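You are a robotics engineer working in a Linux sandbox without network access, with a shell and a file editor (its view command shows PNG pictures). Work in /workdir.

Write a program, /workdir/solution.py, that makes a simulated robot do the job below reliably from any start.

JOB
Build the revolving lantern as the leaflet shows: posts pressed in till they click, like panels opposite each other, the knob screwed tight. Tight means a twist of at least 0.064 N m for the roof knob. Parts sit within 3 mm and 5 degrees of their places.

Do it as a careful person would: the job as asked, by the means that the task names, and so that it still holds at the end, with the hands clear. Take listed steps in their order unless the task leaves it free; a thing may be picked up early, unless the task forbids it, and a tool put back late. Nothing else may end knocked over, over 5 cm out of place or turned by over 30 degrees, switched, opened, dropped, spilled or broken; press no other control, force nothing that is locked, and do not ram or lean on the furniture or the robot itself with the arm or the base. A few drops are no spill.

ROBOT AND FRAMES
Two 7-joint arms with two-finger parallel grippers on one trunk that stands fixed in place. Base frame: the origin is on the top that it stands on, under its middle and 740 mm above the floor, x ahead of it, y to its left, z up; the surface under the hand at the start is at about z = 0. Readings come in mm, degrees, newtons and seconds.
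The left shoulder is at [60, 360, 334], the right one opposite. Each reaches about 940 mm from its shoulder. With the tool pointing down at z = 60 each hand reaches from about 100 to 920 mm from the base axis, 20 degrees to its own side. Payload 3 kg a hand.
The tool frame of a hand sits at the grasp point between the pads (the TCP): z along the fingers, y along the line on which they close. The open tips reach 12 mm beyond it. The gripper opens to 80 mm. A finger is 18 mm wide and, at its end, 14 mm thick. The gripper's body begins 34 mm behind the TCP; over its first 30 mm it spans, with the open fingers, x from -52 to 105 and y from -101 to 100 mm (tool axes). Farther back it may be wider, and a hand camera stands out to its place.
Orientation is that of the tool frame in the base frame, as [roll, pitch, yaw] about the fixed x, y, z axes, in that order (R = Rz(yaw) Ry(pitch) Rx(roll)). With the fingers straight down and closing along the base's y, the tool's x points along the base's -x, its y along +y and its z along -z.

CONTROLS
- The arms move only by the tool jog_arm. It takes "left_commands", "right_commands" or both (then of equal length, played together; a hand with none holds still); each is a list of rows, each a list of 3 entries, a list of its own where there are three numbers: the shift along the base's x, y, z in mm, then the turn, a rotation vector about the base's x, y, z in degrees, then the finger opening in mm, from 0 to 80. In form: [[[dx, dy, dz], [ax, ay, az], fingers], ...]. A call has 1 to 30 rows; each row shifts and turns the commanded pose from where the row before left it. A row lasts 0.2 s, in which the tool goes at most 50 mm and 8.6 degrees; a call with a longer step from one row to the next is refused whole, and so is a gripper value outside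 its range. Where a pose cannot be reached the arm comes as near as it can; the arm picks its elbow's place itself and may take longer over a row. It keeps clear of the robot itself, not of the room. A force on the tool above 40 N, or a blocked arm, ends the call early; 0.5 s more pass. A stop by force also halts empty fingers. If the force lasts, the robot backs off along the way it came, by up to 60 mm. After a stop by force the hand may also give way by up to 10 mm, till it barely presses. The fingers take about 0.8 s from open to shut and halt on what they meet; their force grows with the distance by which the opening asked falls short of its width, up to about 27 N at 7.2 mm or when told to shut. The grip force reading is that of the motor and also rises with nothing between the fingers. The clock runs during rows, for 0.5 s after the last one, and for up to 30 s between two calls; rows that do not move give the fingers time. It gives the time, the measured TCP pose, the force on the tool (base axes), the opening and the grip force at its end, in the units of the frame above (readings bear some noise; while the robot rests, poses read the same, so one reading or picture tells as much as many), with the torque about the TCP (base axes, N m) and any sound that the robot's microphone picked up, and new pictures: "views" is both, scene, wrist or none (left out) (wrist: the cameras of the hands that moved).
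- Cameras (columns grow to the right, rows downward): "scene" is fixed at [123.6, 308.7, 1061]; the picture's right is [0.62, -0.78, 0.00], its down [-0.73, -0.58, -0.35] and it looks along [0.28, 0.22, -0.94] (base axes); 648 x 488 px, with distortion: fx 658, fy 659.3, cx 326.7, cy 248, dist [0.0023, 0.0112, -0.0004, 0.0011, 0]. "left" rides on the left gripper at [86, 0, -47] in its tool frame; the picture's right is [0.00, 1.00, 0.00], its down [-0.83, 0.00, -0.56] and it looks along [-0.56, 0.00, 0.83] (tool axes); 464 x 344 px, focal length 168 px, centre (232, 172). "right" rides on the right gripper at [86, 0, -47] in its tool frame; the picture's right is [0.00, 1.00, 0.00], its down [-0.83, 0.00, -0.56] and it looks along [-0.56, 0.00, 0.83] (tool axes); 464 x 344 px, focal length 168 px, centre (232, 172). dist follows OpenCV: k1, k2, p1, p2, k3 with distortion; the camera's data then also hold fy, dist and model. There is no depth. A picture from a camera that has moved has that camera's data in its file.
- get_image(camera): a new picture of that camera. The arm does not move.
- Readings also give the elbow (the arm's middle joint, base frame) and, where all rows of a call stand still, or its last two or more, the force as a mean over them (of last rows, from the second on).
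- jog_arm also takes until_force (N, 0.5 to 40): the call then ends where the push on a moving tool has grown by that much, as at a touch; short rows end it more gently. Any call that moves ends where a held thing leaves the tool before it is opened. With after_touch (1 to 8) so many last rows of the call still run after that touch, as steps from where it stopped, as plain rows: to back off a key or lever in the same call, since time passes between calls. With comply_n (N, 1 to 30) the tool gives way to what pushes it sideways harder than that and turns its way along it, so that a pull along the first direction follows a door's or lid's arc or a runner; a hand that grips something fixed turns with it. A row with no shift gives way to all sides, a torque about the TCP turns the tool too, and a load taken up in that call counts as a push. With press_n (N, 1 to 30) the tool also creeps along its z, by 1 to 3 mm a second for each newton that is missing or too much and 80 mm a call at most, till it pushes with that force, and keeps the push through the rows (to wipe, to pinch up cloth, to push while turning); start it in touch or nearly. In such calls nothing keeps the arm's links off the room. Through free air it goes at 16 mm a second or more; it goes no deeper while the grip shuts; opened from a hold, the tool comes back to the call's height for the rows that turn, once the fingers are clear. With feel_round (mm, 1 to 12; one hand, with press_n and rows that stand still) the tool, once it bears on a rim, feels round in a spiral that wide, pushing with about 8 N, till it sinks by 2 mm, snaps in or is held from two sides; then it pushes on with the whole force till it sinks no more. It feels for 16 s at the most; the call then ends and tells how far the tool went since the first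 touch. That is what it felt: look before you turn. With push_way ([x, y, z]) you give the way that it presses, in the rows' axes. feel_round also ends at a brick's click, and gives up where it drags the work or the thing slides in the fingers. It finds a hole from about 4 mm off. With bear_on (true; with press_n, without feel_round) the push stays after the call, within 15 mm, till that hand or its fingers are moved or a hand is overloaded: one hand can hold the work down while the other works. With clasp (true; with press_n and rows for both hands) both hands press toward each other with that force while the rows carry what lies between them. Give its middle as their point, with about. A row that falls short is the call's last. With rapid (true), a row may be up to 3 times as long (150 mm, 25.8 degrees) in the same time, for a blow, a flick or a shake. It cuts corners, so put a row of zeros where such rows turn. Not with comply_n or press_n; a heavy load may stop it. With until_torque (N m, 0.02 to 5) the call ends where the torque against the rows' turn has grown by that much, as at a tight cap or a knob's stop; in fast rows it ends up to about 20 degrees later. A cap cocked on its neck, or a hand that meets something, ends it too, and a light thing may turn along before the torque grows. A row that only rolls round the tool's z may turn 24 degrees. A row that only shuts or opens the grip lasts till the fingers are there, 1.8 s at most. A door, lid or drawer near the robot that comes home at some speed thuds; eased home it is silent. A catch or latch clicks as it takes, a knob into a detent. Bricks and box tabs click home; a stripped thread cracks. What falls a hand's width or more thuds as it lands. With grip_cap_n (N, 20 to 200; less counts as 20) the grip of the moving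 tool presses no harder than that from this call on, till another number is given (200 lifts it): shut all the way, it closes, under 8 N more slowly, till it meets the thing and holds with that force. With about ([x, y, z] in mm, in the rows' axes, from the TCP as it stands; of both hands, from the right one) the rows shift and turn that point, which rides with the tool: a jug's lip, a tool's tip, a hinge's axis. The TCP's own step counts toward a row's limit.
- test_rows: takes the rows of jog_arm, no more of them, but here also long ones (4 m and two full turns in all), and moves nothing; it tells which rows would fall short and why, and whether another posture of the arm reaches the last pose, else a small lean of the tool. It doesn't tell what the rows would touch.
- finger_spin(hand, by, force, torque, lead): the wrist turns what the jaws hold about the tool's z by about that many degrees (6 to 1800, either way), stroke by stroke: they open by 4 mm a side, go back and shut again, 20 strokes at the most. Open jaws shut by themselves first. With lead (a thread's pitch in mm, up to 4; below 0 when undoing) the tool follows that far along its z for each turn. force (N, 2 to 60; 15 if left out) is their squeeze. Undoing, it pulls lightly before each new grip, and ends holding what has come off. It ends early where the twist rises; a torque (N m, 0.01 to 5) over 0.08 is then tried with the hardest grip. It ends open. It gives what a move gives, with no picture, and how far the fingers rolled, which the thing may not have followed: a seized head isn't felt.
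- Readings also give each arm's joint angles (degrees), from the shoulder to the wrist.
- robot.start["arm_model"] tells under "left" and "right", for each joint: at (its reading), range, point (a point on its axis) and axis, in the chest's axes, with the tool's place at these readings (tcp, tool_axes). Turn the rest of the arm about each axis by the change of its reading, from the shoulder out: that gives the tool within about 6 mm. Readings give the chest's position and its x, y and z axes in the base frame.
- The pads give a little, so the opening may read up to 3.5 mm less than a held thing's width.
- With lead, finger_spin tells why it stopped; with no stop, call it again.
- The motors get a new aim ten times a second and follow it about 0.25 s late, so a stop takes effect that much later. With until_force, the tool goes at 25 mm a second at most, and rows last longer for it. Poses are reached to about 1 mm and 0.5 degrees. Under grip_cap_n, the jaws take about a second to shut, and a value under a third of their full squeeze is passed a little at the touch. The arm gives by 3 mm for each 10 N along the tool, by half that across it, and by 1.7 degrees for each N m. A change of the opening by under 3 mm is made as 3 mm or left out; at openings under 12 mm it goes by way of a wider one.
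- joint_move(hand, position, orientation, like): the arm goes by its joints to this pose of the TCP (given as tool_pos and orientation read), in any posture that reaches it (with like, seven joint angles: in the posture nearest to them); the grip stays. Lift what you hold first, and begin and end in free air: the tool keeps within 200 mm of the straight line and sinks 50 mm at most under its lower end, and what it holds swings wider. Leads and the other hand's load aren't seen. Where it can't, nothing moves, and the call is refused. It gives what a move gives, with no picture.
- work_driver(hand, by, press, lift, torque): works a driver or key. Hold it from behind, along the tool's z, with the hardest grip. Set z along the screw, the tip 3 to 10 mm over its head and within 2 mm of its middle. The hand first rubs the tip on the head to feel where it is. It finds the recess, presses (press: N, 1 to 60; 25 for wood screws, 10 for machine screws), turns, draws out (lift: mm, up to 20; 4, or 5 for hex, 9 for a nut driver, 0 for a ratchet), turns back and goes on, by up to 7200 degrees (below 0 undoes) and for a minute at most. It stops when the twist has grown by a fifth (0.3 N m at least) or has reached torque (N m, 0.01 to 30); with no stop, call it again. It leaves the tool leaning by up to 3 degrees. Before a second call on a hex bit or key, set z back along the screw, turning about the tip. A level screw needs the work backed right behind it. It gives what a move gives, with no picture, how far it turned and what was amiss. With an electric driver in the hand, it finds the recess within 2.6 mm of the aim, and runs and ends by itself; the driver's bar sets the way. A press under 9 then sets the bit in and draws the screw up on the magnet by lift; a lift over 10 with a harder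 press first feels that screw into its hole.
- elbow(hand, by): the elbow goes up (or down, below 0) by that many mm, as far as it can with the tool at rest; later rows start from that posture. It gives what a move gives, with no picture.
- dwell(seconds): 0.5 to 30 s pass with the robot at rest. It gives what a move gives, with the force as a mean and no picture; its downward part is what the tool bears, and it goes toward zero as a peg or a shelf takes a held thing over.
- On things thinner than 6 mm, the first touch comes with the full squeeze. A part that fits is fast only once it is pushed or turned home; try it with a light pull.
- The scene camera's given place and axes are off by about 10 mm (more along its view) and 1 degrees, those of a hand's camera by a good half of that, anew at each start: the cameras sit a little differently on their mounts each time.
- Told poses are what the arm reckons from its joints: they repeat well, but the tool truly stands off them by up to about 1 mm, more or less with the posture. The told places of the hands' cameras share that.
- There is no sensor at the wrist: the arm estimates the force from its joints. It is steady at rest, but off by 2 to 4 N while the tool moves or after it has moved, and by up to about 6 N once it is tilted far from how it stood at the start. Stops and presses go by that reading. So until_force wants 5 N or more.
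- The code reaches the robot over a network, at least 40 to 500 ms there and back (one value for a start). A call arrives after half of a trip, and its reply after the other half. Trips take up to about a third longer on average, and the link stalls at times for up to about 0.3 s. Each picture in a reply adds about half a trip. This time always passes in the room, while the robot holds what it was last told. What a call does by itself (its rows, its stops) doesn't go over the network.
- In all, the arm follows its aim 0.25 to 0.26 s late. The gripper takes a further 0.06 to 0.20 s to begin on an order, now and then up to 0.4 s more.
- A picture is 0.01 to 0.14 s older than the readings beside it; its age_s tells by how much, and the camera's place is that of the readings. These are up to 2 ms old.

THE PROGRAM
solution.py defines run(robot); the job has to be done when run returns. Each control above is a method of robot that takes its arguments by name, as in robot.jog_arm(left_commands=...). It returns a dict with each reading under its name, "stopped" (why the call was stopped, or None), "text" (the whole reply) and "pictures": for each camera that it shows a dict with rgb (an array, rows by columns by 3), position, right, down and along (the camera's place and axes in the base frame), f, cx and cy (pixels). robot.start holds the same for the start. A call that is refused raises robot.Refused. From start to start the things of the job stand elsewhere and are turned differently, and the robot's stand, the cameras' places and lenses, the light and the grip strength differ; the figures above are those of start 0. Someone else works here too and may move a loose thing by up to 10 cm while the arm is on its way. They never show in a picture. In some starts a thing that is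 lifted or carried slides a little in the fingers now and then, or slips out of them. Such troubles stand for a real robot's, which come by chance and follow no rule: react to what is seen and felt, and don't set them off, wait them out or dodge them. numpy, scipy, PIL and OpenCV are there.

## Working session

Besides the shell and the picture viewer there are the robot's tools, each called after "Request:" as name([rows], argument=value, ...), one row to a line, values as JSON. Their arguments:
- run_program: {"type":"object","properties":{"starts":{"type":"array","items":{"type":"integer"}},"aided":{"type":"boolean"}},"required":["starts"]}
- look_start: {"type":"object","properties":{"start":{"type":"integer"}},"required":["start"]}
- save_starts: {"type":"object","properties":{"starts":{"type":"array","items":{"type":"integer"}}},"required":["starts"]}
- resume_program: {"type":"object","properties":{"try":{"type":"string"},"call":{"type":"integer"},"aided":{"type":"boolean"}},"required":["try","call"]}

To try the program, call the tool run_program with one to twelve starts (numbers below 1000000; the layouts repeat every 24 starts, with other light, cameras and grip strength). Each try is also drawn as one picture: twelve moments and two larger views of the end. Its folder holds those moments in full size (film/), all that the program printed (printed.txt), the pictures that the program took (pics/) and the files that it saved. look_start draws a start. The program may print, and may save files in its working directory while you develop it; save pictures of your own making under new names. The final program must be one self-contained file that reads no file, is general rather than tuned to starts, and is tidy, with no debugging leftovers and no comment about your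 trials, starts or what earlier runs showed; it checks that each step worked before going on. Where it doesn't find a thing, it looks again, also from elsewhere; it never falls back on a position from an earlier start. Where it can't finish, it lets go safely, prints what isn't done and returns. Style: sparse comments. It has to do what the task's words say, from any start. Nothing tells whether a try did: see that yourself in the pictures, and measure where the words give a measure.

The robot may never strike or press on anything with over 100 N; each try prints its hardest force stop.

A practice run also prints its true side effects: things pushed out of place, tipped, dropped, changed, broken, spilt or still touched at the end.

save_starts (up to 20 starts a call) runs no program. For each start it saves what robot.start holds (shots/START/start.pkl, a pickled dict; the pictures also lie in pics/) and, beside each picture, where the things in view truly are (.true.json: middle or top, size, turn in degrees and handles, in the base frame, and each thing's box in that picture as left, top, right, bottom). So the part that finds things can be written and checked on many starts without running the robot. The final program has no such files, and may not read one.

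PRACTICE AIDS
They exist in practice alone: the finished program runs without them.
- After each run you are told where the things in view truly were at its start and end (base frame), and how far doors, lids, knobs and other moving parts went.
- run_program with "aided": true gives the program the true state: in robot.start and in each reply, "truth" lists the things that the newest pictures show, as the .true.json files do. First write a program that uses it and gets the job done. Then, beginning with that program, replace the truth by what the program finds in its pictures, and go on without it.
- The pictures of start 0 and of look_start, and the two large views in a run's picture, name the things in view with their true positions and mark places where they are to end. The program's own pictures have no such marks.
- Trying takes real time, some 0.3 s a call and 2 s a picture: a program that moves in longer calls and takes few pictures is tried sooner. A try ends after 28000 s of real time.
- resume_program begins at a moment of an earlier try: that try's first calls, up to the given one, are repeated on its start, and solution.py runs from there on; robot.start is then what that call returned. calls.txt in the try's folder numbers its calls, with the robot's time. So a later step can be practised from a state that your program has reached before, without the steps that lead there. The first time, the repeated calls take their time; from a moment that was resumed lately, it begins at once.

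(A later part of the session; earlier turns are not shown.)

```bash
cd /workdir && cat src/f_find.py
```

```text
# ---------------------------------------------------------------- finding things by their colours

WOOD, CRIMSON, JADE, PALE, GOLD, WALNUT, YELLOW, PAINT, FOREIGN = range(9)


def ramp(values, zero, one):
    return np.clip((values - zero) / (one - zero), 0, 1)


def tints(view):
    """How well each pixel has each colour, judged against the table's wood."""
    log = np.log(cv2.GaussianBlur(view.rgb, (3, 3), 0.6) + 8)
    features = np.dstack([log[..., 0] - log[..., 1], log[..., 1] - log[..., 2], log.mean(2)])
    wood = np.array([0.16, 0.31, 4.9])
    for width in (1.5, 1.0, 1.0, 0.7):
        weight = np.exp(-0.5 * (((features - wood) / (0.06 * width, 0.08 * width, 0.3 * width)) ** 2).sum(2)) + 1e-12
        wood = np.tensordot(weight, features, 2) / weight.sum()
    red, warm, light = np.moveaxis(features - wood, 2, 0)
    crimson = ramp(red - 0.6 * np.maximum(warm, 0), 0.1, 0.24)
    yellow = ramp(warm - red, 0.3, 0.5)
    bare = ramp(np.hypot(red, warm), 0.11, 0.06) * ramp(light, -0.5, -0.35)
    return np.dstack([bare, crimson, ramp(red, -0.25, -0.42),
                      ramp(warm, -0.08, -0.16) * ramp(np.abs(red + 0.13), 0.16, 0.1) * ramp(light, -0.35, -0.05),
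                      ramp(warm - np.abs(red - 0.08), 0.05, 0.2), ramp(np.hypot(red - 0.07, warm + 0.07), 0.17, 0.1) * ramp(light, -0.25, -0.42),
                      yellow, np.maximum(crimson, yellow), 1 - bare]).astype(np.float32)


def circle(radius, z, count=12):
    return np.array([turn((0, 0, 360 * k / count)) @ (radius, 0, z) for k in range(count)])


def square(half, z):
    return np.array([turn((0, 0, yaw)) @ (half, t * half, z) for yaw in range(0, 360, 90) for t in (-0.7, -0.25, 0.25, 0.7)])


def lattice(xs, ys, zs):
    return np.array(list(itertools.product(xs, ys, zs)), float)


CONTENTS = {"rack": [("post", flat(x, 0, 6), None) for x in RACK_PITCH * np.arange(-1, 3)] + [("spindle", flat(-2 * RACK_PITCH, 0, 4), None)],
            "stand": [("panel", flat(0, y, 5), "red" if y < 0 else "yellow") for y in PANEL_PITCH * np.arange(-1.5, 2)]}

# Points of a resting thing with the colour they should show (or should not, where the weight is below 0).
MARKS = {
    "base": [(square(61, 22), CRIMSON, 1), (square(24, 22), CRIMSON, 1), (square(82, 11), CRIMSON, -1.2)],
    "frame": [(square(61, 11), CRIMSON, 1), (square(47, 11), CRIMSON, 1), (square(24, 3), CRIMSON, -1.5), (square(78, 5), CRIMSON, -1)],
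    "roof": [(square(58, 18), JADE, 1), (square(30, 30), JADE, 1), (square(78, 15), JADE, -1.2)],
    "drum": [(circle(15, 53), CRIMSON, 1), (circle(36, 52), CRIMSON, -1), (circle(27, 30), PALE, 0.3), (circle(44, 0), WOOD, 0.7)],
    "lamp": [(circle(12, 22), PALE, 1), (circle(29, 12), PALE, -1), (circle(32, 0), WOOD, 1)],
    "knob": [(circle(5, 13, 6), YELLOW, 1), (circle(30, 13), GOLD, -1), (circle(30, 0), WOOD, 0.5)],
    "rack": [(lattice([-104, -68, -22, 22, 68, 104], [-14, 14], [19]), WALNUT, 1), (lattice([-124, 124], [-12, 12], [0]), WOOD, 0.3)],
    "stand": [(lattice([-30, 30], [-70, -40, 0, 40, 70], [22]), WALNUT, 0.1), (lattice([-35, 0, 35], [-74, 74], [118]), PAINT, -0.7)],
    "post": [(lattice([0], [0], [35, 65, 95, 115]), GOLD, 0.38), (lattice([0], [-20, 20], [115]), GOLD, -0.13)],
    "spindle": [(lattice([0], [0], [28, 35, 86]), GOLD, 0.3), (lattice([0], [0], [121, 131]), GOLD, -0.2)],
    "panel": [(lattice([-42, 0, 42], [0], [101]), PAINT, 0.25), (lattice([-42, 42], [0], [10, 55]), PAINT, 0.15),
              (lattice([-60, 60], [0], [105]), PAINT, -0.18)],
    "red": [(lattice([-42, 42], [0], [99]), CRIMSON, 0.2)],
    "yellow": [(lattice([-42, 42], [0], [99]), YELLOW, 0.2)]}
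YAWS = {"base": 90, "frame": 90, "roof": 90, "rack": 360, "stand": 360}


def rests(kind, lean, height, pitch):
    return [flat(yaw=yaw) @ pose((0, 0, height), turn((0, lean, 0))) @ flat(z=-MIDDLE[kind]) for yaw in range(0, 360, pitch)]


# For things that have fallen over: their marks, the yaws to try these at, and the frames they may have there.
FALLEN = {
    "knob": (MARKS["knob"], [0], rests("knob", 92, 13, 30)),
    "lamp": (MARKS["lamp"], [0], rests("lamp", 90, 18, 24) + rests("lamp", 180, 10.6, 360)),
    "drum": ([(circle(14, 34), FOREIGN, 1), (circle(22, 36), PALE, 0.6), (circle(54, 0), WOOD, 0.5), (circle(50, 30), PALE, -0.6)],
             [0], rests("drum", 90, 28, 24) + rests("drum", 171, 30.5, 60) + rests("drum", 180, 30, 360)),
    "post": ([(lattice(range(-52, 53, 13), [0], [14]), GOLD, 1), (lattice(range(-48, 49, 24), [-24, 24], [9]), GOLD, -0.8),
              (lattice([-82, 82], [0], [9]), GOLD, -0.4)], range(0, 180, 5), rests("post", 90, 9, 180)),
    "spindle": ([(lattice(range(-45, 46, 6), [0], [6]), GOLD, 1), (lattice(range(-40, 41, 20), [-15, 15], [6]), GOLD, -0.8),
                 (lattice([-62, 62], [0], [6]), GOLD, -0.2)], range(0, 180, 3), rests("spindle", 91.7, 6.3, 180))}


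def robot_shape(shoulders):
    shape = Shape()
    shape.cone(52, 0, 52, 600, count=0)
    for shoulder in shoulders:
        shape.cone(82, 0, 74, 420, count=0, at=shoulder[:2])
    return shape


class Survey:
    """Several views of the table, in which what is known already is covered up."""

    def __init__(self, views, known=(), load=None):
        self.views, self.tints, self.known = views, [tints(view) for view in views], []
        self.ends, self.open = [], []
        for view in views:
            rows, columns = np.mgrid[1:view.rgb.shape[0] + 2:3, 1:view.rgb.shape[1] + 2:3]
            rays = lift((np.dstack([columns, rows]) - view.centre) / view.focal, 1) @ view.camera[:3, :3].T
            eye = view.camera[:3, 3]
            self.ends.append((eye + rays * eye[2] / np.maximum(-rays[..., 2:], 0.1)).reshape(-1, 3))
            hidden = view.fingers.hides(view.tool, eye, self.ends[-1], 3)
            if load:
                hidden |= load.thing.shape.hides(view.tool @ load.held, eye, self.ends[-1], 3)
            self.open.append(~hidden.reshape(rows.shape))
        for shape, frame in known:
            self.cover(shape, frame)

    def cover(self, shape, frame):
        self.known.append((shape, frame))
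        for view, ends, clear in zip(self.views, self.ends, self.open):
            clear &= ~shape.hides(frame, view.camera[:3, 3], ends, 3).reshape(clear.shape)

    def read(self, points, colours):
        """For each view, how well the points show the colours, and whether they can be seen at all."""
        for view, tint, clear in zip(self.views, self.tints, self.open):
            pixels = view.project(points)
            column, row = np.moveaxis(np.clip(pixels + 0.5, 0, np.array(tint.shape[1::-1]) - 1).astype(int), -1, 0)
            seen = view.inside(pixels, 1) & clear[row // 3, column // 3]
            yield tint[row, column, colours] * seen, seen

    def shown(self, points, colours):
        values, seen = zip(*self.read(points, colours))
        return np.sum(values, 0) / (np.sum(seen, 0) + 0.25)

    def spot(self, marks, yaws, region, count=3):
        """The likeliest few frames for a thing with these marks, each with its score."""
        points = np.vstack([points for points, _, _ in marks])
        colours, weights = np.array([(colour, weight / len(points)) for points, colour, weight in marks for _ in points]).T
        colours, weights = colours.astype(int), weights / weights[weights > 0].sum()
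        core, colour, _ = marks[0]
        reach = np.linalg.norm(core[:, :2], axis=1).min()
        near = np.zeros(region.shape, np.float32)
        near[region] = self.shown(lift(GRID[region], core[0, 2]), colour)
        every = 1 if reach < 20 else 2
        places = lift(GRID[::every, ::every][(region & (cv2.dilate(near, disc(reach)) > 0.45))[::every, ::every]], 0)
        if not len(places):
            return []
        scores, turned = np.full(len(places), -1.0), np.zeros(len(places))
        for yaw in yaws:
            marked = points @ turn((0, 0, yaw)).T
            likely = np.flatnonzero(self.shown(places[:, None] + marked[:len(core):3], colour).mean(1) > 0.3)
            score = self.shown(places[likely, None] + marked, colours) @ weights
            better = score > scores[likely]
            scores[likely[better]], turned[likely[better]] = score[better], yaw
        found = []
        while len(found) < count and scores.max() > 0.2:
            k = scores.argmax()
            found.append((scores[k], flat(*places[k], turned[k])))
            scores[np.linalg.norm(places - places[k], axis=1) < 18] = -1
        return found

    def candidates(self, marks, yaws, region, least):
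        """The best few spots, each with its score, the views that show it and what may hide it."""
        found = self.spot(marks, yaws, region)
        return [(score, frame, [view for view in self.views if view.inside(view.project(frame[:3, 3]), 8)],
                 [(shape, where) for shape, where in self.known if apart(where, frame) < 300 or not where[:3, 3].any()])
                for score, frame in found if score >= max(least, found[0][0] - 0.15)]

    def standing(self, kind, region, contents):
        marks = [(apply(thing.slot, points), colour, weight) for thing in contents
                 for points, colour, weight in MARKS[thing.kind] + MARKS.get(thing.colour, [])] + MARKS[kind]
        parts = [(SHAPES[kind], np.eye(4))] + [(thing.shape, thing.slot) for thing in contents]
        return [(score, *refine_group(parts, frame @ flat(yaw=yaw), views, others, (5, 5, 0.01, 0.01, 0.01, 5)))
                for score, frame, views, others in self.candidates(marks, range(0, YAWS.get(kind, 1), 6), region, 0.42)
                for yaw in ((0, -3.5, 3.5) if kind in CONTENTS else (0,))]

    def toppled(self, kind, region):
        marks, yaws, frames = FALLEN[kind]
        parts, pivot, results = [(SHAPES[kind], np.eye(4))], (0, 0, MIDDLE[kind]), []
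        for score, frame, views, others in self.candidates(marks, yaws, region, 0.3):
            fits = [refine_group(parts, frame @ rest, views, others, (6, 6, 0.1, 0.05, 0.05, 12), pivot, (7, 4, 2, 2))
                    for rest in frames]
            fits.sort(key=lambda entry: -entry[0])
            if fits[0][0] < FAIR[kind] + 0.08:
                propped = [refine_group(parts, start, views, others, (6, 6, 6, 12, 12, 12), pivot, (7, 5, 3, 2, 2))
                           for _, start in fits[:3]]
                fits += [(share - 0.06, fitted) for share, fitted in propped]
            results += [(score, *entry) for entry in fits]
        return results

    def locate(self, kind, region, contents=(), least=0.0, fallen=False):
        """The frame of the best match for that kind of thing, with the things it holds, or None."""
        results = [(score, share + 0.06 * fallen, frame) for score, share, frame in self.standing(kind, region, contents)
                   ] if kind not in SLIM else []
        if fallen:
            results += self.toppled(kind, region)
        results = sorted((entry for entry in results if entry[1] >= least), key=lambda entry: -0.5 * entry[0] - entry[1])
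        self.last = [(r[0], r[1], lean_of(r[2])) for r in results]
        if results and kind == "lamp" and fallen and not self.hole_shows(results[0][2]):
            return results[0][2] @ pose((0, 0, 21.6), turn((180, 0, 0)))
        return results[0][2] if results else None

    def hole_shows(self, lamp):
        """Whether the lamp's dark hole is at the end where this frame has it."""
        vote = 0.0
        for view, (z, sign) in itertools.product(self.views, ((21.6, 1), (0, -1))):
            facing = sign * unit(view.camera[:3, 3] - apply(lamp, (0, 0, z))) @ lamp[:3, 2]
            middle, round_it = (view.sample(view.project(apply(lamp, circle(radius, z)))[None])[0].mean(1) for radius in (2, 9))
            vote += sign * max(facing - 0.17, 0) * (np.clip(1 - middle.min() / (np.median(round_it) + 1), 0, 0.45) - 0.2)
        return vote >= 0

    def yellowness(self, panel, others):
        points, total = apply(panel, lattice(range(-42, 43, 12), [0], [80, 92, 104])), []
        for view, tint in zip(self.views, self.tints):
            pixels = view.project(points)
            seen = view.inside(pixels) & ~np.any([shape.hides(frame, view.camera[:3, 3], points, 2) for shape, frame in others], 0)
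            total += list(view.sample(pixels[None], tint[..., YELLOW] - tint[..., CRIMSON])[0, seen])
        return np.mean(total) if total else 0.0

    def wooden(self, points):
        return np.max([value for value, _ in self.read(points, WOOD)], 0) > 0.6

    def table(self):
        bare = cv2.morphologyEx(self.wooden(lift(GRID, 0)).astype(np.uint8), cv2.MORPH_OPEN, disc(8))
        _, labels, stats, _ = cv2.connectedComponentsWithStats(cv2.dilate(bare, disc(16)))
        table = np.zeros_like(bare)
        if bare.any():
            main = (labels == 1 + stats[1:, cv2.CC_STAT_AREA].argmax()) & (bare > 0)
            cv2.fillConvexPoly(table, cv2.convexHull(np.argwhere(main)[:, ::-1].astype(np.int32)), 1)
        return table

    def clutter(self, table):
        """How high the things on the table that are not covered up can be; a leaflet slopes back from its foot."""
        floor = lift(GRID, 0)
        bare = cv2.morphologyEx(self.wooden(floor).astype(np.uint8), cv2.MORPH_OPEN, disc(8)) > 0
        seen = np.any([seen for _, seen in self.read(floor, WOOD)], 0)
        kit = cv2.dilate(height_map(self.known), disc(28)) > 0
        taken = cv2.morphologyEx((seen & ~bare & ~kit) * cv2.erode(table, disc(16)), cv2.MORPH_OPEN, disc(8)) > 0
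        levels = np.arange(10, 280, 10)
        clear = np.array([self.wooden(lift(GRID[taken], z)) for z in levels])
        heights = np.zeros(taken.shape, np.float32)
        heights[taken] = np.where(clear.any(0), levels[clear.argmax(0)], levels[-1])
        heights = cv2.dilate(heights, disc(4)) * taken
        leaflet = cv2.blur((self.shown(floor, PALE) - 0.3) * taken, (15, 15)) > 0
        depth = np.cumsum(taken, 0)
        depth -= np.maximum.accumulate(depth * ~taken, 0)
        return np.where(leaflet, np.minimum(heights, 1.9 * CELL * depth), heights).astype(np.float32)
```

```bash
cd /workdir && cat src/g_handle.py
```

```text
# ---------------------------------------------------------------- handling

class Load:
    """A thing in the fingers, with its frame in the tool's."""

    def __init__(self, arm, thing, held, slant):
        self.arm, self.thing, self.gap = arm, thing, arm.gap
        self.held = self.origin = held
        self.source, self.slant = thing.frame, slant
        width = GRIPS[thing.grip][1]
        self.least = width - 3.7 if thing.grip == "drum" else max(1.2, min(self.gap - 2.5, 0.7 * self.gap, width - 4))

    @property
    def frame(self):
        return self.arm.tool @ self.held


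class Setback(Failed):
    """Something went wrong that another try may mend."""


class Blocked(Setback):
    pass


class Lost(Setback):
    def __init__(self, thing, how):
        super().__init__("the %s %s" % (thing.kind, how))


# Grasp points in the part's frame (the surest first), its width there, the opening to come with, the hand's tilts,
# and the yaws at which the part looks alike.
ROUND, SQUARE = np.arange(0, 360, 10), np.arange(0, 360, 90)
GRIPS = {"lamp": ([(0, 0, 21), (0, 0, 21)], 36, 52, (0, -12, 12, -18, -25, -34, -42, -47), ROUND),
         "spindle": ([(0, 0, 76), (0, 0, 102.5)], 6, 26, (0, -12, 12, -24, -34, -44), ROUND),
         "drum": ([(0, 0, 39)], 56, 76, (0, -12, 12), ROUND),
         "post": ([(0, 0, 108), (0, 0, 114)], 18, 36, (0, -10, 10, -20, -35), SQUARE),
         "panel": ([(0, 0, 91), (0, 0, 101)], 3, 18, (0, -10, 10, -20), (0, 180)),
         "frame": ([(0, 54, 12.3)], 28, 48, (0, -10, 10, -20, -32), SQUARE),
         "roof": ([(0, 0, 55.5)], 22, 42, (0, -10, 10, -20), SQUARE),
         "knob": ([(0, 0, 13)], 26, 44, (0,), ROUND),
         "tip": ([(0, 0, 71)], 4, 22, (0, -10, 10), ROUND)}


def tip_depth(tilt):
    return 12 * np.cos(np.radians(tilt)) + 9 * abs(np.sin(np.radians(tilt)))


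def grasps(thing):
    """Tool poses in the part's frame, each with its price."""
    kind = thing.grip
    points, _, _, tilts, _ = GRIPS[kind]
    yaws = {"frame": (0, 180), "roof": (0, 15, -15, 30, -30)}.get(kind, (0,))
    for (rank, point), tilt, yaw in itertools.product(enumerate(points), tilts, yaws):
        shift = np.zeros(3)
        if kind in ("lamp", "frame", "roof", "tip") or (kind == "spindle" and rank):
            shift[[0, 2]] = -(10 - 9 * rank if kind == "lamp" else 6) * np.sin(np.radians(tilt)), tip_depth(tilt) - 12
        if not thing.fallen:
            yield pose(point + turn((0, 0, yaw)) @ shift, downward(yaw, tilt)), 3 * rank + abs(tilt) / 12 + abs(wrap(yaw, 180)) / 30
    if thing.fallen:
        lean = lean_of(thing.frame)
        for z, tilt in itertools.product((112, 100) if kind == "post" else (74, 64), (45, 50, 35, 20, 0, -20)):
            aside = max(least_height(tilt - lean) - apply(thing.frame, (0, 0, z))[2], 0)
            if aside < 11.5:
                yield pose((-aside, 0, z), downward(0, tilt)), abs(tilt) / 12 + aside / 4


def knee(tool):
    """How far a hand has to go straight up to be clear of what it has gripped."""
    return 42 if tool[2, 3] > 70 else 18


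def raised(tool, rise, slant):
    """The pose `rise` further up a way that starts straight and then leans by `slant`."""
    return moved(tool, rise * UP + np.interp(rise, (knee(tool), 108), (0, 90)) * slant)


class Handler:
    def __init__(self, robot):
        self.robot = robot
        self.arms = [Arm(robot, hand) for hand in HANDS]
        self.things, self.base, self.active, self.load = [], None, None, None
        self.clutter = np.zeros(GRID.shape[:2], np.float32)
        self.shunned, self.hindered, self.doubts, self.caution = [], [], [], 0.0
        self.body = (robot_shape([arm.shoulder for arm in self.arms]), np.eye(4))

    def note(self, *words, **data):
        pass

    def space(self, *without):
        return Space(height_map([(t.shape, t.frame) for t in self.things if t not in without]), self.clutter)

    def around(self, position, *without, radius=260):
        return [self.body] + [(t.shape, t.frame) for t in self.things
                              if t not in without and np.linalg.norm(t.place[:2] - position[:2]) < radius]

    def polar(self, arm, bearing, radius, z, tilt=0.0):
        return pose(arm.shoulder * (1, 1, 0) + turn((0, 0, bearing)) @ (radius, 0, z), downward(bearing, tilt))

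    def travel(self, arm, goal, height=260.0, look=False):
        route = self.way(arm, goal, height)
        if route is None:
            height = max(height, 300) + 60
            arm.go(moved(arm.tool, max(height - arm.tool[2, 3], 1) * UP))
            self.note("JOINT MOVE", arm.refusal, arm=arm)
            arm.swing(moved(goal, max(height - goal[2, 3], 0) * UP))
        else:
            arm.go(*route[:-1])
        self.check_load()
        if arm.reading["stopped"]:
            self.note("BUMP", arm=arm)
            self.caution += 40
            raise Blocked("the %s hand met something on its way" % arm.hand)
        arm.raise_elbow()
        self.settle(arm, goal, look)

    def way(self, arm, goal, height, start=(), onward=()):
        """A route through `start` to the goal that clears all things and that the arm can follow, also `onward`."""
        here, load = start[-1] if start else arm.tool, self.load
        space = self.space(*[load.thing] if load else [])
        carried = load.thing.points(load.held) if load and load.arm is arm else NOTHING
        routes = []
        for detour, reach in ((0, 2000), (0, 520), (90, 2000), (180, 2000)):
            def across(z):
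                side = moved(here, (detour, 0, max(min(z, 300) - here[2, 3], 0)))
                return [moved(side, (-detour, 0, 0)), side] * (detour > 0) + arm.arc(side if detour else here, goal, z, reach)

            z = height + self.caution
            z = max(z, space.headroom(across(z), arm.opening, carried))
            routes.append((z + 25 * (reach < 2000) + 2 * detour, across(z) + [goal]))
        for _, route in sorted(routes, key=lambda entry: entry[0]):
            if arm.reaches(list(start) + route + list(onward)):
                return route
        return None

    def settle(self, arm, goal, look=False, **options):
        for _ in range(3):
            arm.go(goal, step=35, rest=1, look=look, **options)
            self.check_load()
            if apart(arm.tool, goal) < 3 and not arm.reading["stopped"]:
                return
            if arm.reading["stopped"]:
                break
        self.note("short", arm=arm)
        raise Blocked("the %s hand could not get to %s" % (arm.hand, goal[:3, 3].round()))

    def park(self, arm):
        self.unwind(arm)
        self.travel(arm, self.polar(arm, 150 if arm.hand == "left" else -60, 480, 360, -30), 360)
        self.unwind(arm)

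    def unwind(self, arm):
        """Brings an elbow that has swung out back over its shoulder."""
        self.note("posture", arm.hand, arm.swivel(), arm.joints.round(), arm.solve([arm.tool])[0][0].round())
        if (arm.swivel() > 85 or abs(arm.joints[2]) > 75) and not self.load:
            arm.go(moved(arm.tool, max(380 - arm.tool[2, 3], 1) * UP))
            bearing, radius = arm.bearing(arm.tool[:3, 3])
            arm.swing(self.polar(arm, bearing, np.clip(radius, 440, 560), 380, -10))
            self.note("UNWOUND", arm.hand, arm.swivel(), arm.joints.round(), arm=arm)

    def use(self, arm):
        if self.active not in (None, arm):
            self.park(self.active)
        self.active = arm
        self.unwind(arm)

    def rate(self, arm, tools, gap, space, top, carried=None):
        """The prices of coming down to the tool poses from the height `top`, a row for each way, and the ways' slants."""
        tools = np.array(tools)
        own, cost = arm.strain(tools), np.full(len(tools), 80.0)
        if (own < 20).any():
            cost[own < 20] = space.cost(arm, tools[own < 20], gap)
        bearing, radius = self.arms[0].bearing(tools[:, :3, 3])
        prices, slants = np.full((4, len(tools)), 99.0), np.zeros((4, len(tools), 3))
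        for row, side in enumerate((None, 0, 65, -65)):
            which = np.flatnonzero((cost < 50) & (side is None or (radius < 290) & (carried is not None)))
            if not len(which):
                break
            if row:
                angle = np.radians(bearing + side)
                slants[row] = 0.9 * np.column_stack([np.cos(angle), np.sin(angle), 0 * angle])
            rises = (18, 45, 75, 108, 200) if row else (45, 100, 200)
            way = np.array([raised(tools[k], np.clip(top - tools[k, 2, 3], 0, rise), slants[row, k])
                            for rise in rises for k in which])
            strain = np.maximum(own[which], arm.strain(way).reshape(len(rises), -1).max(0))
            passing = space.cost(arm, way, gap, carried).reshape(len(rises), -1).max(0) + 0.8 if row else 0
            prices[row, which] = strain + 60 * (strain >= 20) + np.maximum(cost[which], passing) + 0.8 * (row > 0)
        return prices, slants

    def pick(self, options, test):
        """What `test` gives for the cheapest option (price, arm, tool, slant, ...) that passes it."""
        def mark(arm, tool, slant):
            return np.concatenate([[arm.shoulder[1]], 1.6 * tool[:3, :3].ravel(), tool[:3, 3] / 60, slant])

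        options = [option for option in options if option[0] < 56]
        marks = np.reshape([mark(*option[1:4]) for option in options], (-1, 16))
        prices = np.array([option[0] for option in options])
        for entry in self.shunned:
            prices += 15 * np.exp(-0.5 * ((marks - mark(*entry)) ** 2).sum(1))
        for _ in range(min(len(options), 90)):
            k = prices.argmin()
            result = test(*options[k][1:])
            self.note("==" if result else "  no", options[k][1].hand, float(options[k][0]), "tilt %.0f yaw %.0f" % (180 - lean_of(options[k][2]), yaw_of(options[k][2])),
                      options[k][3][:2], "" if result else options[k][1].refusal[22:])
            if result:
                return result
            prices += 3 * np.exp(-((marks - marks[k]) ** 2).sum(1))
            prices[k] = np.inf
        return None

    def refit(self, thing, views, shift=3.0, reaches=(6, 4, 2, 2), frame=None):
        """The share of the thing's edges that the views show near where it was, and its frame there."""
        frame = thing.frame if frame is None else frame
        x, share, layout = refine(thing.kind, frame, views, self.around(frame[:3, 3], thing), shift, reaches)
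        self.note("refit", thing.kind, x, share, entries=layout(x))
        return share, layout(x)[0][3]

    def refit_leaning(self, thing, views):
        """Like refit, for the spindle or the drum in its place, which may have tipped to the wall of the lamp's hole."""
        upright = self.base.frame @ thing.seat
        others = self.around(thing.place, thing, *[t for t in self.things if t.kind == "spindle"])

        def layout(x):
            frame = swayed(upright, x, (0, 0, 29 - thing.seat[2, 3]))
            return [(view, view.camera, thing.shape, frame, others) for view in views]

        starts = [np.zeros(6)] + [np.append(np.zeros(3), turn((0, 0, yaw)) @ (3.5, 0, 0)) for yaw in range(0, 360, 30)]
        x, share, _ = max((fit(layout, (0.5, 0.5, 0.5, 3, 3, 0.1), (3, 2, 2), start) for start in starts), key=lambda entry: entry[1])
        self.note("leaning", thing.kind, x, share, entries=layout(x))
        return share, layout(x)[0][3]

    def refit_lantern(self, views, shift=2.0, reaches=(5, 3, 2, 2)):
        held = [self.load.thing] if self.load else []
        parts = [self.base] + [t for t in self.things if t.seat is not None and t not in held
                               and t.kind in ("post", "panel", "frame", "roof")]
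        others = self.around(self.base.place, *parts, *held) + [(t.shape, self.load.frame) for t in held]
        hiders = [others + [(t.shape, t.frame) for t in parts if t is not part] for part in parts]
        start = moved(self.base.frame, -self.base.place[2] * UP)

        def layout(x):
            frame = swayed(start, x)
            return [(view, view.camera, part.shape, frame if part is self.base else frame @ part.seat, hider)
                    for view in views for part, hider in zip(parts, hiders)]

        x, share, _ = fit(layout, (shift, shift, 0.3, 0.05, 0.05, shift), reaches)
        self.note("lantern", x, share, entries=layout(x))
        return share, swayed(start, x)

    def place_lantern(self, frame):
        self.base.frame = flat(*frame[:3, 3], yaw_of(frame))
        for part in self.things:
            if part.seat is not None:
                part.frame = self.base.frame @ part.seat

    def refit_held(self, load, view):
        """Measures how the thing lies in the fingers, where it may have slid."""
        thing, panel = load.thing, load.thing.kind == "panel"
        others = self.around(view.tool[:3, 3], thing)
        spin = 2.0 if thing.kind == "roof" else 0.4
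        swing = 0.3 if thing.kind in SLIM else 0.8
        down = -view.tool[2, :3] * (1, 0, 1)

        def attempt(slide, pitch, give):
            origin = nudge([*(slide * down), 0, pitch, 0]) @ load.origin
            spread = (0.2, 0.3, give, swing, 0.2, spin) if panel else (0.7 * give, 0.3, 0.7 * give, swing, give, spin)
            x, share, level = fit(lambda x: [(view, view.camera, thing.shape, view.tool @ nudge(x) @ origin, others)],
                                  spread, (4, 3, 2, 2))
            held = nudge(x) @ origin
            if panel:
                level = 0.012 * support(held, 1) + share
            return share + level, share, held

        def support(held, end):
            return np.interp(view.project(apply(view.tool @ held, ends[end]))[1], *supports[end])

        if panel:
            ends, supports = panel_ends(view, load.origin)
        worth, share, held = attempt(0, 0, 1)
        best = max((attempt(slide, pitch, 2) for slide in (0, 3, 6, 10, 14, 18, -4) for pitch in ((0,) if panel else (0, -5, 5))),
                   key=lambda entry: entry[0])
        self.note("held", thing.kind, share, worth, best[0], entries=[(view, view.camera, thing.shape, view.tool @ held, others)])
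        if best[0] > worth + 0.17 and best[1] > FAIR[thing.kind] - 0.12:
            _, share, held = best
            self.note("SLID", (held @ inverse(load.origin))[:3, 3], turn_of(held @ inverse(load.origin)))
            load.origin = held
        if panel:
            pitch = max(np.arange(-9, 9, 0.2), key=lambda p: support(nudge([0, 0, 0, 0, p, 0]) @ held, 0) - 0.5 * abs(p))
            held = nudge([0, 0, 0, 0, np.sign(pitch) * max(abs(pitch) - 0.3, 0), 0]) @ held
            self.note("  pitch", pitch)
        if share > FAIR[thing.kind] - 0.15:
            load.held = held
        self.check(load)

    def plan(self, thing, seats):
        """Ways to take the thing, each with the ways to bring it to one of the frames `seats`."""
        _, width, opening, _, alike = GRIPS[thing.grip]
        space, plans = self.space(thing), []
        for arm, (grasp, price) in itertools.product(self.arms, grasps(thing)):
            holds = [flat(yaw=yaw) @ grasp for yaw in alike]
            top = 170 + grasp[2, 3]
            tools = thing.frame @ np.array(holds)
            take, slants = self.rate(arm, tools, opening, space, top, thing.points(inverse(grasp)))
            take += 25 * np.abs(tools[:, 2, 1]) * thing.fallen
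            if take.min() > 56:
                continue
            give = self.rate(arm, [seat @ hold for seat in seats for hold in holds], width + 12, space, top)[0][0]
            goals = [seats[j // len(holds)] @ holds[j % len(holds)] for j in np.argsort(give)[:6] if give[j] < 56]
            price += give.min() + 0.2 * (arm is not self.active) + 15 * self.hindered.count((arm, thing))
            plans += [(price + take[row, i], arm, tools[i], slants[row, i], top, goals)
                      for row, i in np.argwhere(take < 56)]
        return plans

    def feasible(self, arm, grasp, slant, top, goals):
        """Asks the robot whether it reaches all the way down to the grasp and on to one of the goals."""
        self.use(arm)
        way = [raised(grasp, rise, slant) for rise in (max(top - grasp[2, 3], 130), 108, 55, knee(grasp))]
        there = self.way(arm, way[0], 200, onward=way[1:] + [grasp] + way[::-1])
        for goal in goals if there else []:
            if self.way(arm, goal, top, there):
                return arm, grasp, slant, top, goal
        return None

    def choose(self, thing, seats):
        plan = self.pick(self.plan(thing, seats), self.feasible)
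        if plan is None:
            self.park(self.active)
            raise Setback("there is no way to bring the %s to its place" % thing.kind)
        return plan

    def seize(self, arm, thing, grasp, slant, top, opening=None):
        """Comes down on the thing with some looks at it and grips it."""
        arm.opening = float(opening or GRIPS[thing.grip][2])
        views, planned, hold = [], thing.frame, inverse(thing.frame) @ grasp
        above = raised(grasp, max(top - grasp[2, 3], 130), slant)
        for side in (70, -70) * (thing.kind in SLIM and not thing.fallen):
            aside = moved(above, side * above[:3, 1])
            if not views and arm.strain([aside])[0] < 10 and self.way(arm, aside, 200):
                self.travel(arm, aside, 200, look=True)
                views.append(arm.view())
        self.travel(arm, above, 200)
        try:
            for rise, reaches in ((108, (8, 5, 3, 2)), (55, (5, 3, 2, 2))):
                self.settle(arm, raised(thing.frame @ hold, rise, slant), look=True, **({"until_force": 12} if rise < 100 else {}))
                views.append(arm.view())
                share, frame = self.refit(thing, views, reaches=reaches) if thing.seat is None else self.refit_leaning(thing, views)
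                if share < FAIR[thing.kind] - 0.15 or apart(frame, planned) > 12:
                    raise Lost(thing, "is not where it was")
                thing.frame = frame
            grasp = thing.frame @ hold
            arm.go(raised(grasp, knee(grasp), slant), grasp, step=9, rest=1, until_force=9)
            self.note("down", (inverse(grasp) @ arm.tool)[:3, 3], arm=arm)
            if apart(arm.tool, grasp) > 4.5:
                raise Blocked("the %s hand was stopped over the %s" % (arm.hand, thing.kind))
        except Failed as trouble:
            if isinstance(trouble, Blocked):
                self.shunned.append((arm, grasp, slant))
            self.withdraw(arm, thing.frame @ hold, slant)
            raise Lost(thing, "could not be reached: %s" % trouble)
        held = inverse(arm.tool) @ thing.frame
        arm.grip(GRIPS["drum"][1] - 5 if thing.grip == "drum" else 0)
        self.note("shut", arm=arm)
        held[1, 3] -= apply(held, hold[:3, 3])[1]
        self.load = Load(arm, thing, held, slant)
        return self.load

    def withdraw(self, arm, grasp, slant):
        rises = [rise for rise in (knee(grasp), 108, 170) if rise > arm.tool[2, 3] - grasp[2, 3]]
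        arm.go(arm.tool, *[raised(grasp, rise, slant) for rise in rises], step=30)

    def take(self, arm, thing, grasp, slant, top, opening=None):
        """Grips the thing and lifts the hand to the height `top`."""
        load, grasp = self.seize(arm, thing, grasp, slant, top, opening), arm.tool
        try:
            self.check_load()
            arm.go(raised(grasp, knee(grasp), slant), raised(grasp, knee(grasp) + 8, slant), step=7)
            self.check_load()
            arm.go(raised(grasp, 108, slant), raised(grasp, max(top - grasp[2, 3], 109), slant), step=30)
            self.check_load()
        except Lost:
            arm.opening = float(opening or GRIPS[thing.grip][2])
            self.withdraw(arm, grasp, slant)
            raise
        return load

    def check_load(self):
        load = self.load
        if load and load.arm.gap < load.least:
            self.load = None
            self.note("LOST", load.thing.kind, arm=load.arm)
            load.thing.frame = flat(*load.frame[:2, 3])
            raise Lost(load.thing, "is not in the fingers")

    def release(self, rise=60.0):
        load, self.load = self.load, None
        arm, load.thing.frame = load.arm, load.frame
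        arm.grip(load.gap + (10 if load.thing.kind == "panel" else 14))
        arm.go(moved(arm.tool, rise * UP), step=15, look=True)

    def put_back(self, load):
        """Sets the held thing down where it was taken from."""
        arm, goal = load.arm, load.source @ inverse(load.held)
        arm.go(moved(arm.tool, max(250 - arm.tool[2, 3], 1) * UP), step=15)
        self.travel(arm, raised(goal, 130, load.slant), max(goal[2, 3] + 170, 250))
        arm.go(raised(goal, 108, load.slant), raised(goal, knee(goal), load.slant), moved(goal, -UP), step=8, until_force=7)
        self.load, load.thing.frame = None, load.source
        arm.grip(load.gap + 14)
        self.withdraw(arm, goal, load.slant)

    def back_off(self):
        """Sets down what is held, in its old place if that can be done, and lifts the hand clear."""
        arm = self.active
        try:
            if self.load:
                self.put_back(self.load)
        except Failed:
            if self.load:
                arm.go(moved(arm.tool, (15 - arm.tool[2, 3]) * UP), step=8, until_force=6)
                self.release()
        arm.go(moved(arm.tool, max(240 - arm.tool[2, 3], 1) * UP), step=25, until_force=15)
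```

```bash
cd /workdir && cat src/g_look.py src/g_right.py
```

```text
# ---------------------------------------------------------------- looking around

# Hand, bearing and distance from its shoulder of the looks over the table; those after the fifth are spares.
OVERLOOKS = (("right", 45, 430), ("right", 72, 560), ("left", -38, 420), ("left", 15, 400), ("left", 62, 400),
             ("left", 35, 520), ("left", -10, 540), ("left", -60, 540), ("left", -75, 380), ("right", 20, 430))


class Finder(Handler):
    def overlook(self, hand, bearing, radius):
        arm = self.arms[HANDS.index(hand)]
        self.use(arm)
        arm.opening = 0.0
        self.travel(arm, self.polar(arm, bearing, radius, 310, -28), 310, look=True)
        return arm.view()

    def look_at(self, arm, target, sides, distances, tilt):
        """Views of the target from about those sides and distances, as far as the arm gets there."""
        space, views = self.space(*[self.load.thing] if self.load else []), []
        options = list(itertools.product((0, -20, 20, -40, 40), (0, -12, -24, 12, -36), distances))
        for side in sides:
            tools = []
            for offset, tip, distance in options:
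                axes = downward(arm.bearing(target)[0] + arm.sense * (side + offset), tip)
                tools.append(pose(target - axes @ (distance * MOUNT_AXES[:, 2] + MOUNT), axes))
            price = self.rate(arm, tools, arm.opening, space, 300)[0][0]
            price += np.abs(np.subtract(options, (0, tilt, distances[0]))) @ (1 / 40, 1 / 30, 1 / 50)
            for k in np.argsort(price)[:25]:
                height = max(240, min(arm.tool[2, 3], 300))
                if price[k] < 20 and self.way(arm, tools[k], height, onward=[moved(tools[k], 100 * UP)]):
                    self.travel(arm, tools[k], height, look=True)
                    views.append(arm.view())
                    break
        return views

    def calibrate(self, arm):
        """Finds how the hand camera sits on its mount, from three close looks at the base, and gives those."""
        base = self.base
        self.use(arm)
        for _ in range(3):
            arm.opening = 80.0
            views = self.look_at(arm, apply(base.frame, (0, 0, BASE_TOP)), (-80, 30, 140), (165, 200, 240), -6)
            others = self.around(base.place, base)

            def layout(x):
                frame = swayed(base.frame, np.array([x[6], x[7], 0, 0, 0, x[8]]))
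                return [(view, view.told @ nudge(x[:6]), base.shape, frame, others) for view in views]

            x, share, _ = fit(layout, (8, 8, 8, 1, 1, 1, 8, 8, 4), (20, 14, 10, 6, 4, 2, 2))
            self.note("lens", arm.hand, x, share, entries=layout(x))
            if share > 0.7 and len(views) > 1:
                arm.lens, base.frame = x[:6], layout(x)[0][3]
                return views
            self.find(base, 0)
        raise Failed("the %s camera could not be set by the base" % arm.hand)

    def take_stock(self, views):
        """Finds all parts and the room between them; false if one is missing."""
        survey, things = Survey(views, [self.body]), []
        table = survey.table()
        for kind in ("base", "frame", "roof", "rack", "stand", "drum", "lamp", "knob"):
            thing = Thing(kind)
            contents = [Thing(part, None, colour, thing, slot) for part, slot, colour in CONTENTS.get(kind, [])]
            thing.frame = survey.locate(kind, table > 0, contents, fallen=kind == "knob")
            self.note("stock", kind, np.round(survey.last[:2], 2).tolist())
            if thing.frame is None:
                return False
            for part in contents:
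                part.frame = thing.frame @ part.slot
            if kind == "stand":
                contents.sort(key=lambda panel: survey.yellowness(panel.frame, [(t.shape, t.frame) for t in contents if t is not panel]))
                for panel, colour in zip(contents, ("red", "red", "yellow", "yellow")):
                    panel.colour = colour
            for part in [thing] + contents:
                survey.cover(part.shape, part.frame)
                things.append(part)
        self.things, self.base, self.table, self.clutter = things, things[0], table > 0, survey.clutter(table)
        return True

    def survey(self):
        for arm in self.arms:
            arm.opening = 0.0
            arm.go(moved(arm.tool, max(360 - arm.tool[2, 3], 1) * UP))
        self.active, views = self.arms[0], []
        for spot in OVERLOOKS:
            views.append(self.overlook(*spot))
            if len(views) >= 5 and self.take_stock(views):
                break
        else:
            raise Failed("not all parts of the kit are to be seen")
        for arm in sorted(self.arms, key=lambda arm: arm is not self.active):
            self.calibrate(arm)
        for view in views:
            view.camera = view.told @ nudge(self.arms[HANDS.index(view.hand)].lens)
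        base = self.base.frame
        self.note("survey", entries=[(v, v.camera, self.base.shape, self.base.frame, []) for v in views])
        self.take_stock(views)
        self.base.frame = base

    def search_holder(self, thing, views, region, least):
        """Finds the rack or stand again, and gives the thing's frame if it is in its slot."""
        holder = thing.holder
        contents = [t for t in self.things if t.holder is holder and t is not thing]
        survey = Survey(views, self.around(thing.place, thing, holder, *contents, radius=2000))
        frame = survey.locate(holder.kind, region, contents, 0.3)
        self.note("search", holder.kind, np.round(survey.last[:3], 2).tolist(), None if frame is None else frame[:3, 3])
        if frame is not None and (contents or apart(frame, holder.frame) < 20):
            half = flat(yaw=180 * (abs(wrap(yaw_of(frame) - yaw_of(holder.frame))) > 90))
            holder.frame = frame @ half if apart(frame, holder.frame) < 20 else frame
            for part in contents:
                part.frame = holder.frame @ part.slot
        share, frame = self.refit(thing, views, frame=holder.frame @ thing.slot)
        return frame if share > least else None

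    def search_lantern(self, views):
        """Finds the half-built lantern by its edges, near where it stood."""
        home, fits = self.base.frame, []
        for shift in sorted(lattice(range(-100, 101, 20), range(-100, 101, 20), [0]), key=np.linalg.norm)[:97]:
            self.place_lantern(moved(home, shift))
            fits.append(self.refit_lantern(views, 8.0, (12, 8, 4, 2)))
            if fits[-1][0] > 0.75:
                break
        share, frame = max(fits, key=lambda entry: entry[0])
        self.place_lantern(frame if share > 0.55 else home)
        return share > 0.55

    def search(self, thing, views, region, least):
        """Sets the thing's frame if the views show it in the region."""
        if thing is self.base and any(t.seat is not None for t in self.things) and self.search_lantern(views):
            return True
        frame = None
        if thing.place[2] > 3 and not thing.fallen:
            share, frame = self.refit(thing, views)
            frame = frame if share > FAIR[thing.kind] else None
        if frame is None and thing.holder:
            frame = self.search_holder(thing, views, region, max(least, 0.5))
        if frame is None and thing.kind != "panel":
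            unknown = [thing] + [t for t in self.things if thing is self.base and t.seat is not None]
            unknown += [self.load.thing] if self.load else []
            survey = Survey(views, self.around(thing.place, *unknown, radius=2000), self.load)
            frame = survey.locate(thing.kind, region, least=least, fallen=thing.kind in FALLEN)
            self.note("search", thing.kind, np.round(survey.last[:4], 2).tolist(), None if frame is None else frame[:3, 3],
                      entries=[(v, v.camera, thing.shape, thing.frame if frame is None else frame, survey.known) for v in views])
        if frame is None:
            return False
        if thing is self.base:
            self.place_lantern(frame @ flat(yaw=90 * round(wrap(yaw_of(thing.frame) - yaw_of(frame)) / 90)))
        else:
            thing.frame = frame
        return True

    def search_near(self, thing, least):
        target, views = apply(thing.frame, (0, 0, MIDDLE.get(thing.kind, 0))) * (1, 1, 0) + 20 * UP, []
        for arm in [self.load.arm] if self.load else sorted(self.arms, key=lambda arm: arm is not self.active):
            if len(views) < 2:
                self.use(arm)
                arm.opening = arm.opening if self.load else 80.0
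                views += self.look_at(arm, target, (-70, 30, 130), (330, 370) if self.load else (235, 280, 330), -6 if thing.kind == "lamp" else -18)
        near = np.linalg.norm(GRID - target[:2], axis=2) < 220
        return bool(views) and self.search(thing, views, self.table & near, least)

    def find(self, thing, least=0.55):
        """Looks for a thing that has got away: round its last place, and then all over the table."""
        if self.search_near(thing, least):
            return
        if not self.load:
            views = [self.overlook(*spot) for spot in OVERLOOKS[:5]]
            if self.search(thing, views, self.table, 0.0) and self.search_near(thing, least):
                return
        raise Failed("the %s is not to be found" % thing.kind)


# ---------------------------------------------------------------- things that lie on their side or their head

FACINGS = np.arange(0, 360, 15)


def turning_ways(thing):
    """The hand's yaw from the thing's heading, its tilts for taking and for setting down, the grip's place along
    the thing, and a price. Equal tilts only carry the thing elsewhere."""
    lean = lean_of(thing.frame)
    if not thing.fallen:
        return [(yaw, tilt, tilt, 0, 0) for yaw in FACINGS for tilt in (-24, -36, -46, -50)]
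    if thing.kind in SLIM:
        return [(yaw, tilt, tilt + sign * 5 * round((lean - 90) / 5), along, abs(along) / 15)
                for yaw, sign in ((0, 1), (180, -1)) for tilt in (0, -24, 20, -40) for along in (0, 15, -25, 40)]
    wanted = 78 if lean > 135 or thing.kind == "drum" else 62
    tips = [(first, second, 0, 0.3 * abs(second - first - wanted))
            for first in (-34, -40, -46) for second in (22, 29, 36) if abs(second - first - wanted) < 8]
    ways = [(yaw, *tip) for yaw in (FACINGS if lean > 135 else [0]) for tip in tips]
    ways += [(180, second, first, 0, price) for first, second, _, price in tips]
    for yaw, tilt in itertools.product(FACINGS, (0, -24, -36, -46, -50)):
        crosswise = abs(wrap(yaw, 180)) > 29 and lean < 135
        ways.append((yaw, tilt, tilt, 5 * (crosswise and thing.kind == "knob"),
                     (abs(wrap(yaw, 90)) / 6 + 2 * crosswise) * (lean < 135) + 2 * (tilt < -46)))
    return ways


class Righter(Finder):
    def clearance(self, *without):
        """For each cell of the table, the distance to the nearest thing or edge."""
        heights = height_map([(t.shape, t.frame) for t in self.things if t not in without])
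        free = (np.maximum(heights, self.clutter) < 4) & self.table & (GRID[..., 0] > 70)
        for arm in self.arms:
            free &= arm.bearing(GRID)[1] > 100
        return cv2.distanceTransform(free.astype(np.uint8), cv2.DIST_L2, 5) * CELL

    def open_spots(self, free):
        radii = np.array([arm.bearing(GRID)[1] for arm in self.arms])
        worth, spots = np.minimum(free, 140) - 0.3 * np.maximum(np.abs(radii - 480) - 90, 0).min(0) - 0.5 * np.maximum(280 - radii[0], 0), []
        while len(spots) < 8 and worth.max() > 40:
            spots.append(GRID.reshape(-1, 2)[worth.argmax()])
            worth[np.linalg.norm(GRID - spots[-1], axis=2) < 70] = 0
        return np.reshape(spots, (-1, 2))

    def turnings(self, thing, toll):
        """Plans to take a fallen thing and set it down in the open: turned towards upright, or, for
        the price `toll`, only carried to where it can be turned next."""
        space, free = self.space(thing), self.clearance(thing)
        spots, ways, slim = self.open_spots(free), turning_ways(thing), thing.kind in SLIM
        middle, points = apply(thing.frame, (0, 0, MIDDLE[thing.kind])), thing.points(thing.frame)
        heading, inverted = np.degrees(np.arctan2(thing.frame[1, 2], thing.frame[0, 2])), lean_of(thing.frame) > 135
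        forward = np.array([turn((0, 0, facing))[:2, 0] for facing in FACINGS])
        opening = min(GRIPS[thing.kind][2] + 8, 80)

        @functools.cache
        def prices(arm, tilt, ahead=0.0):
            z = max(least_height(tilt), 30 * (thing.kind == "drum"))
            tools = [pose((*spot + ahead * way, z), downward(facing, tilt)) for spot in spots for facing, way in zip(FACINGS, forward)]
            return self.rate(arm, tools, opening, space, 190)[0][0].reshape(len(spots), -1)

        grasps = []
        for yaw, first, _, along, _ in ways:
            axes = downward(heading + yaw, first)
            centre = middle + along * thing.frame[:3, 2] + turn((0, 0, heading + yaw)) @ (0.7 * max(-42 - first, 0), 0, 0)
            centre += min(((points - centre) @ axes[:, 2]).min() + 30, 0) * axes[:, 2] * (not slim)
            grasps.append(pose((*centre[:2], max(centre[2], least_height(first))), axes))
        room = free[cells(spots[:, None, None] + forward[:, None] * np.linspace(-70, 70, 7)[:, None] * slim)].min(2)
        onward = np.min([prices(arm, -44, 40.0 * slim) for arm in self.arms], 0) + 99 * (room < 25) if len(spots) else None
        plans = []
        for arm in self.arms if len(spots) else []:
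            take, slants = self.rate(arm, grasps, opening, space, 190, NOTHING)
            for k in np.flatnonzero(take.min(0) < 40):
                (yaw, first, second, _, price), local = ways[k], apply(inverse(grasps[k]), np.vstack([middle, points]))
                if np.abs(local[:, 1]).max() > 33:
                    continue
                carried = slim or first == second
                give = prices(arm, second) + 0.02 * np.maximum(110 - free[cells(spots)], 0)[:, None]
                if carried and inverted:
                    give = give + onward.min(1, keepdims=True)
                elif carried or inverted:
                    give = give + np.roll(onward, yaw // 15 if carried else 12 * (first > second), 1)
                low = 0.5 - (local @ downward(0, second)[2]).min()
                goals = []
                for i, j in zip(*np.unravel_index(np.argsort(give, None)[:4], give.shape)):
                    axes = downward(FACINGS[j], second)
                    goals.append(pose((*spots[i] - (axes @ local[0])[:2], max(low, least_height(second))), axes))
                price += toll * carried + give.min() + 0.5 * max(least_height(second) - low, 0)
                plans += [(take[row, k] + price, arm, grasps[k], slants[row, k], 190, goals) for row in range(len(take))]
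        return plans

    def handy(self, thing, seats):
        """Whether the thing can be fitted from where it is; a post or the spindle may lie, for a tilted hand."""
        if thing.kind in SLIM and thing.fallen or thing.kind == "knob" and not thing.fallen:
            return min([plan[0] for plan in self.plan(thing, seats)], default=99) < 22
        return not thing.fallen

    def set_right(self, thing, seats):
        """Turns a fallen thing upright, or carries it to where it can be taken."""
        toll = 16
        for _ in range(7):
            if self.handy(thing, seats):
                return
            plan = self.pick(self.turnings(thing, toll), self.feasible)
            if plan is None:
                break
            arm, grasp, slant, top, goal = plan
            toll = 16 if abs(lean_of(goal) - lean_of(grasp)) > 3 else toll + 10
            width = 2 * np.abs(thing.points(inverse(grasp) @ thing.frame)[:, 1]).max()
            self.note("== stand", 180 - lean_of(goal), goal[:3, 3], width)
            self.take(arm, thing, grasp, slant, top, min(width + 19, 80))
            self.travel(arm, moved(goal, 25 * UP), top)
            arm.go(moved(goal, -UP), step=6, until_force=6)
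            self.note("set", arm=arm)
            self.release()
            self.find(thing)
        if thing.fallen and thing.kind not in SLIM:
            raise Setback("the %s could not be stood up" % thing.kind)
```

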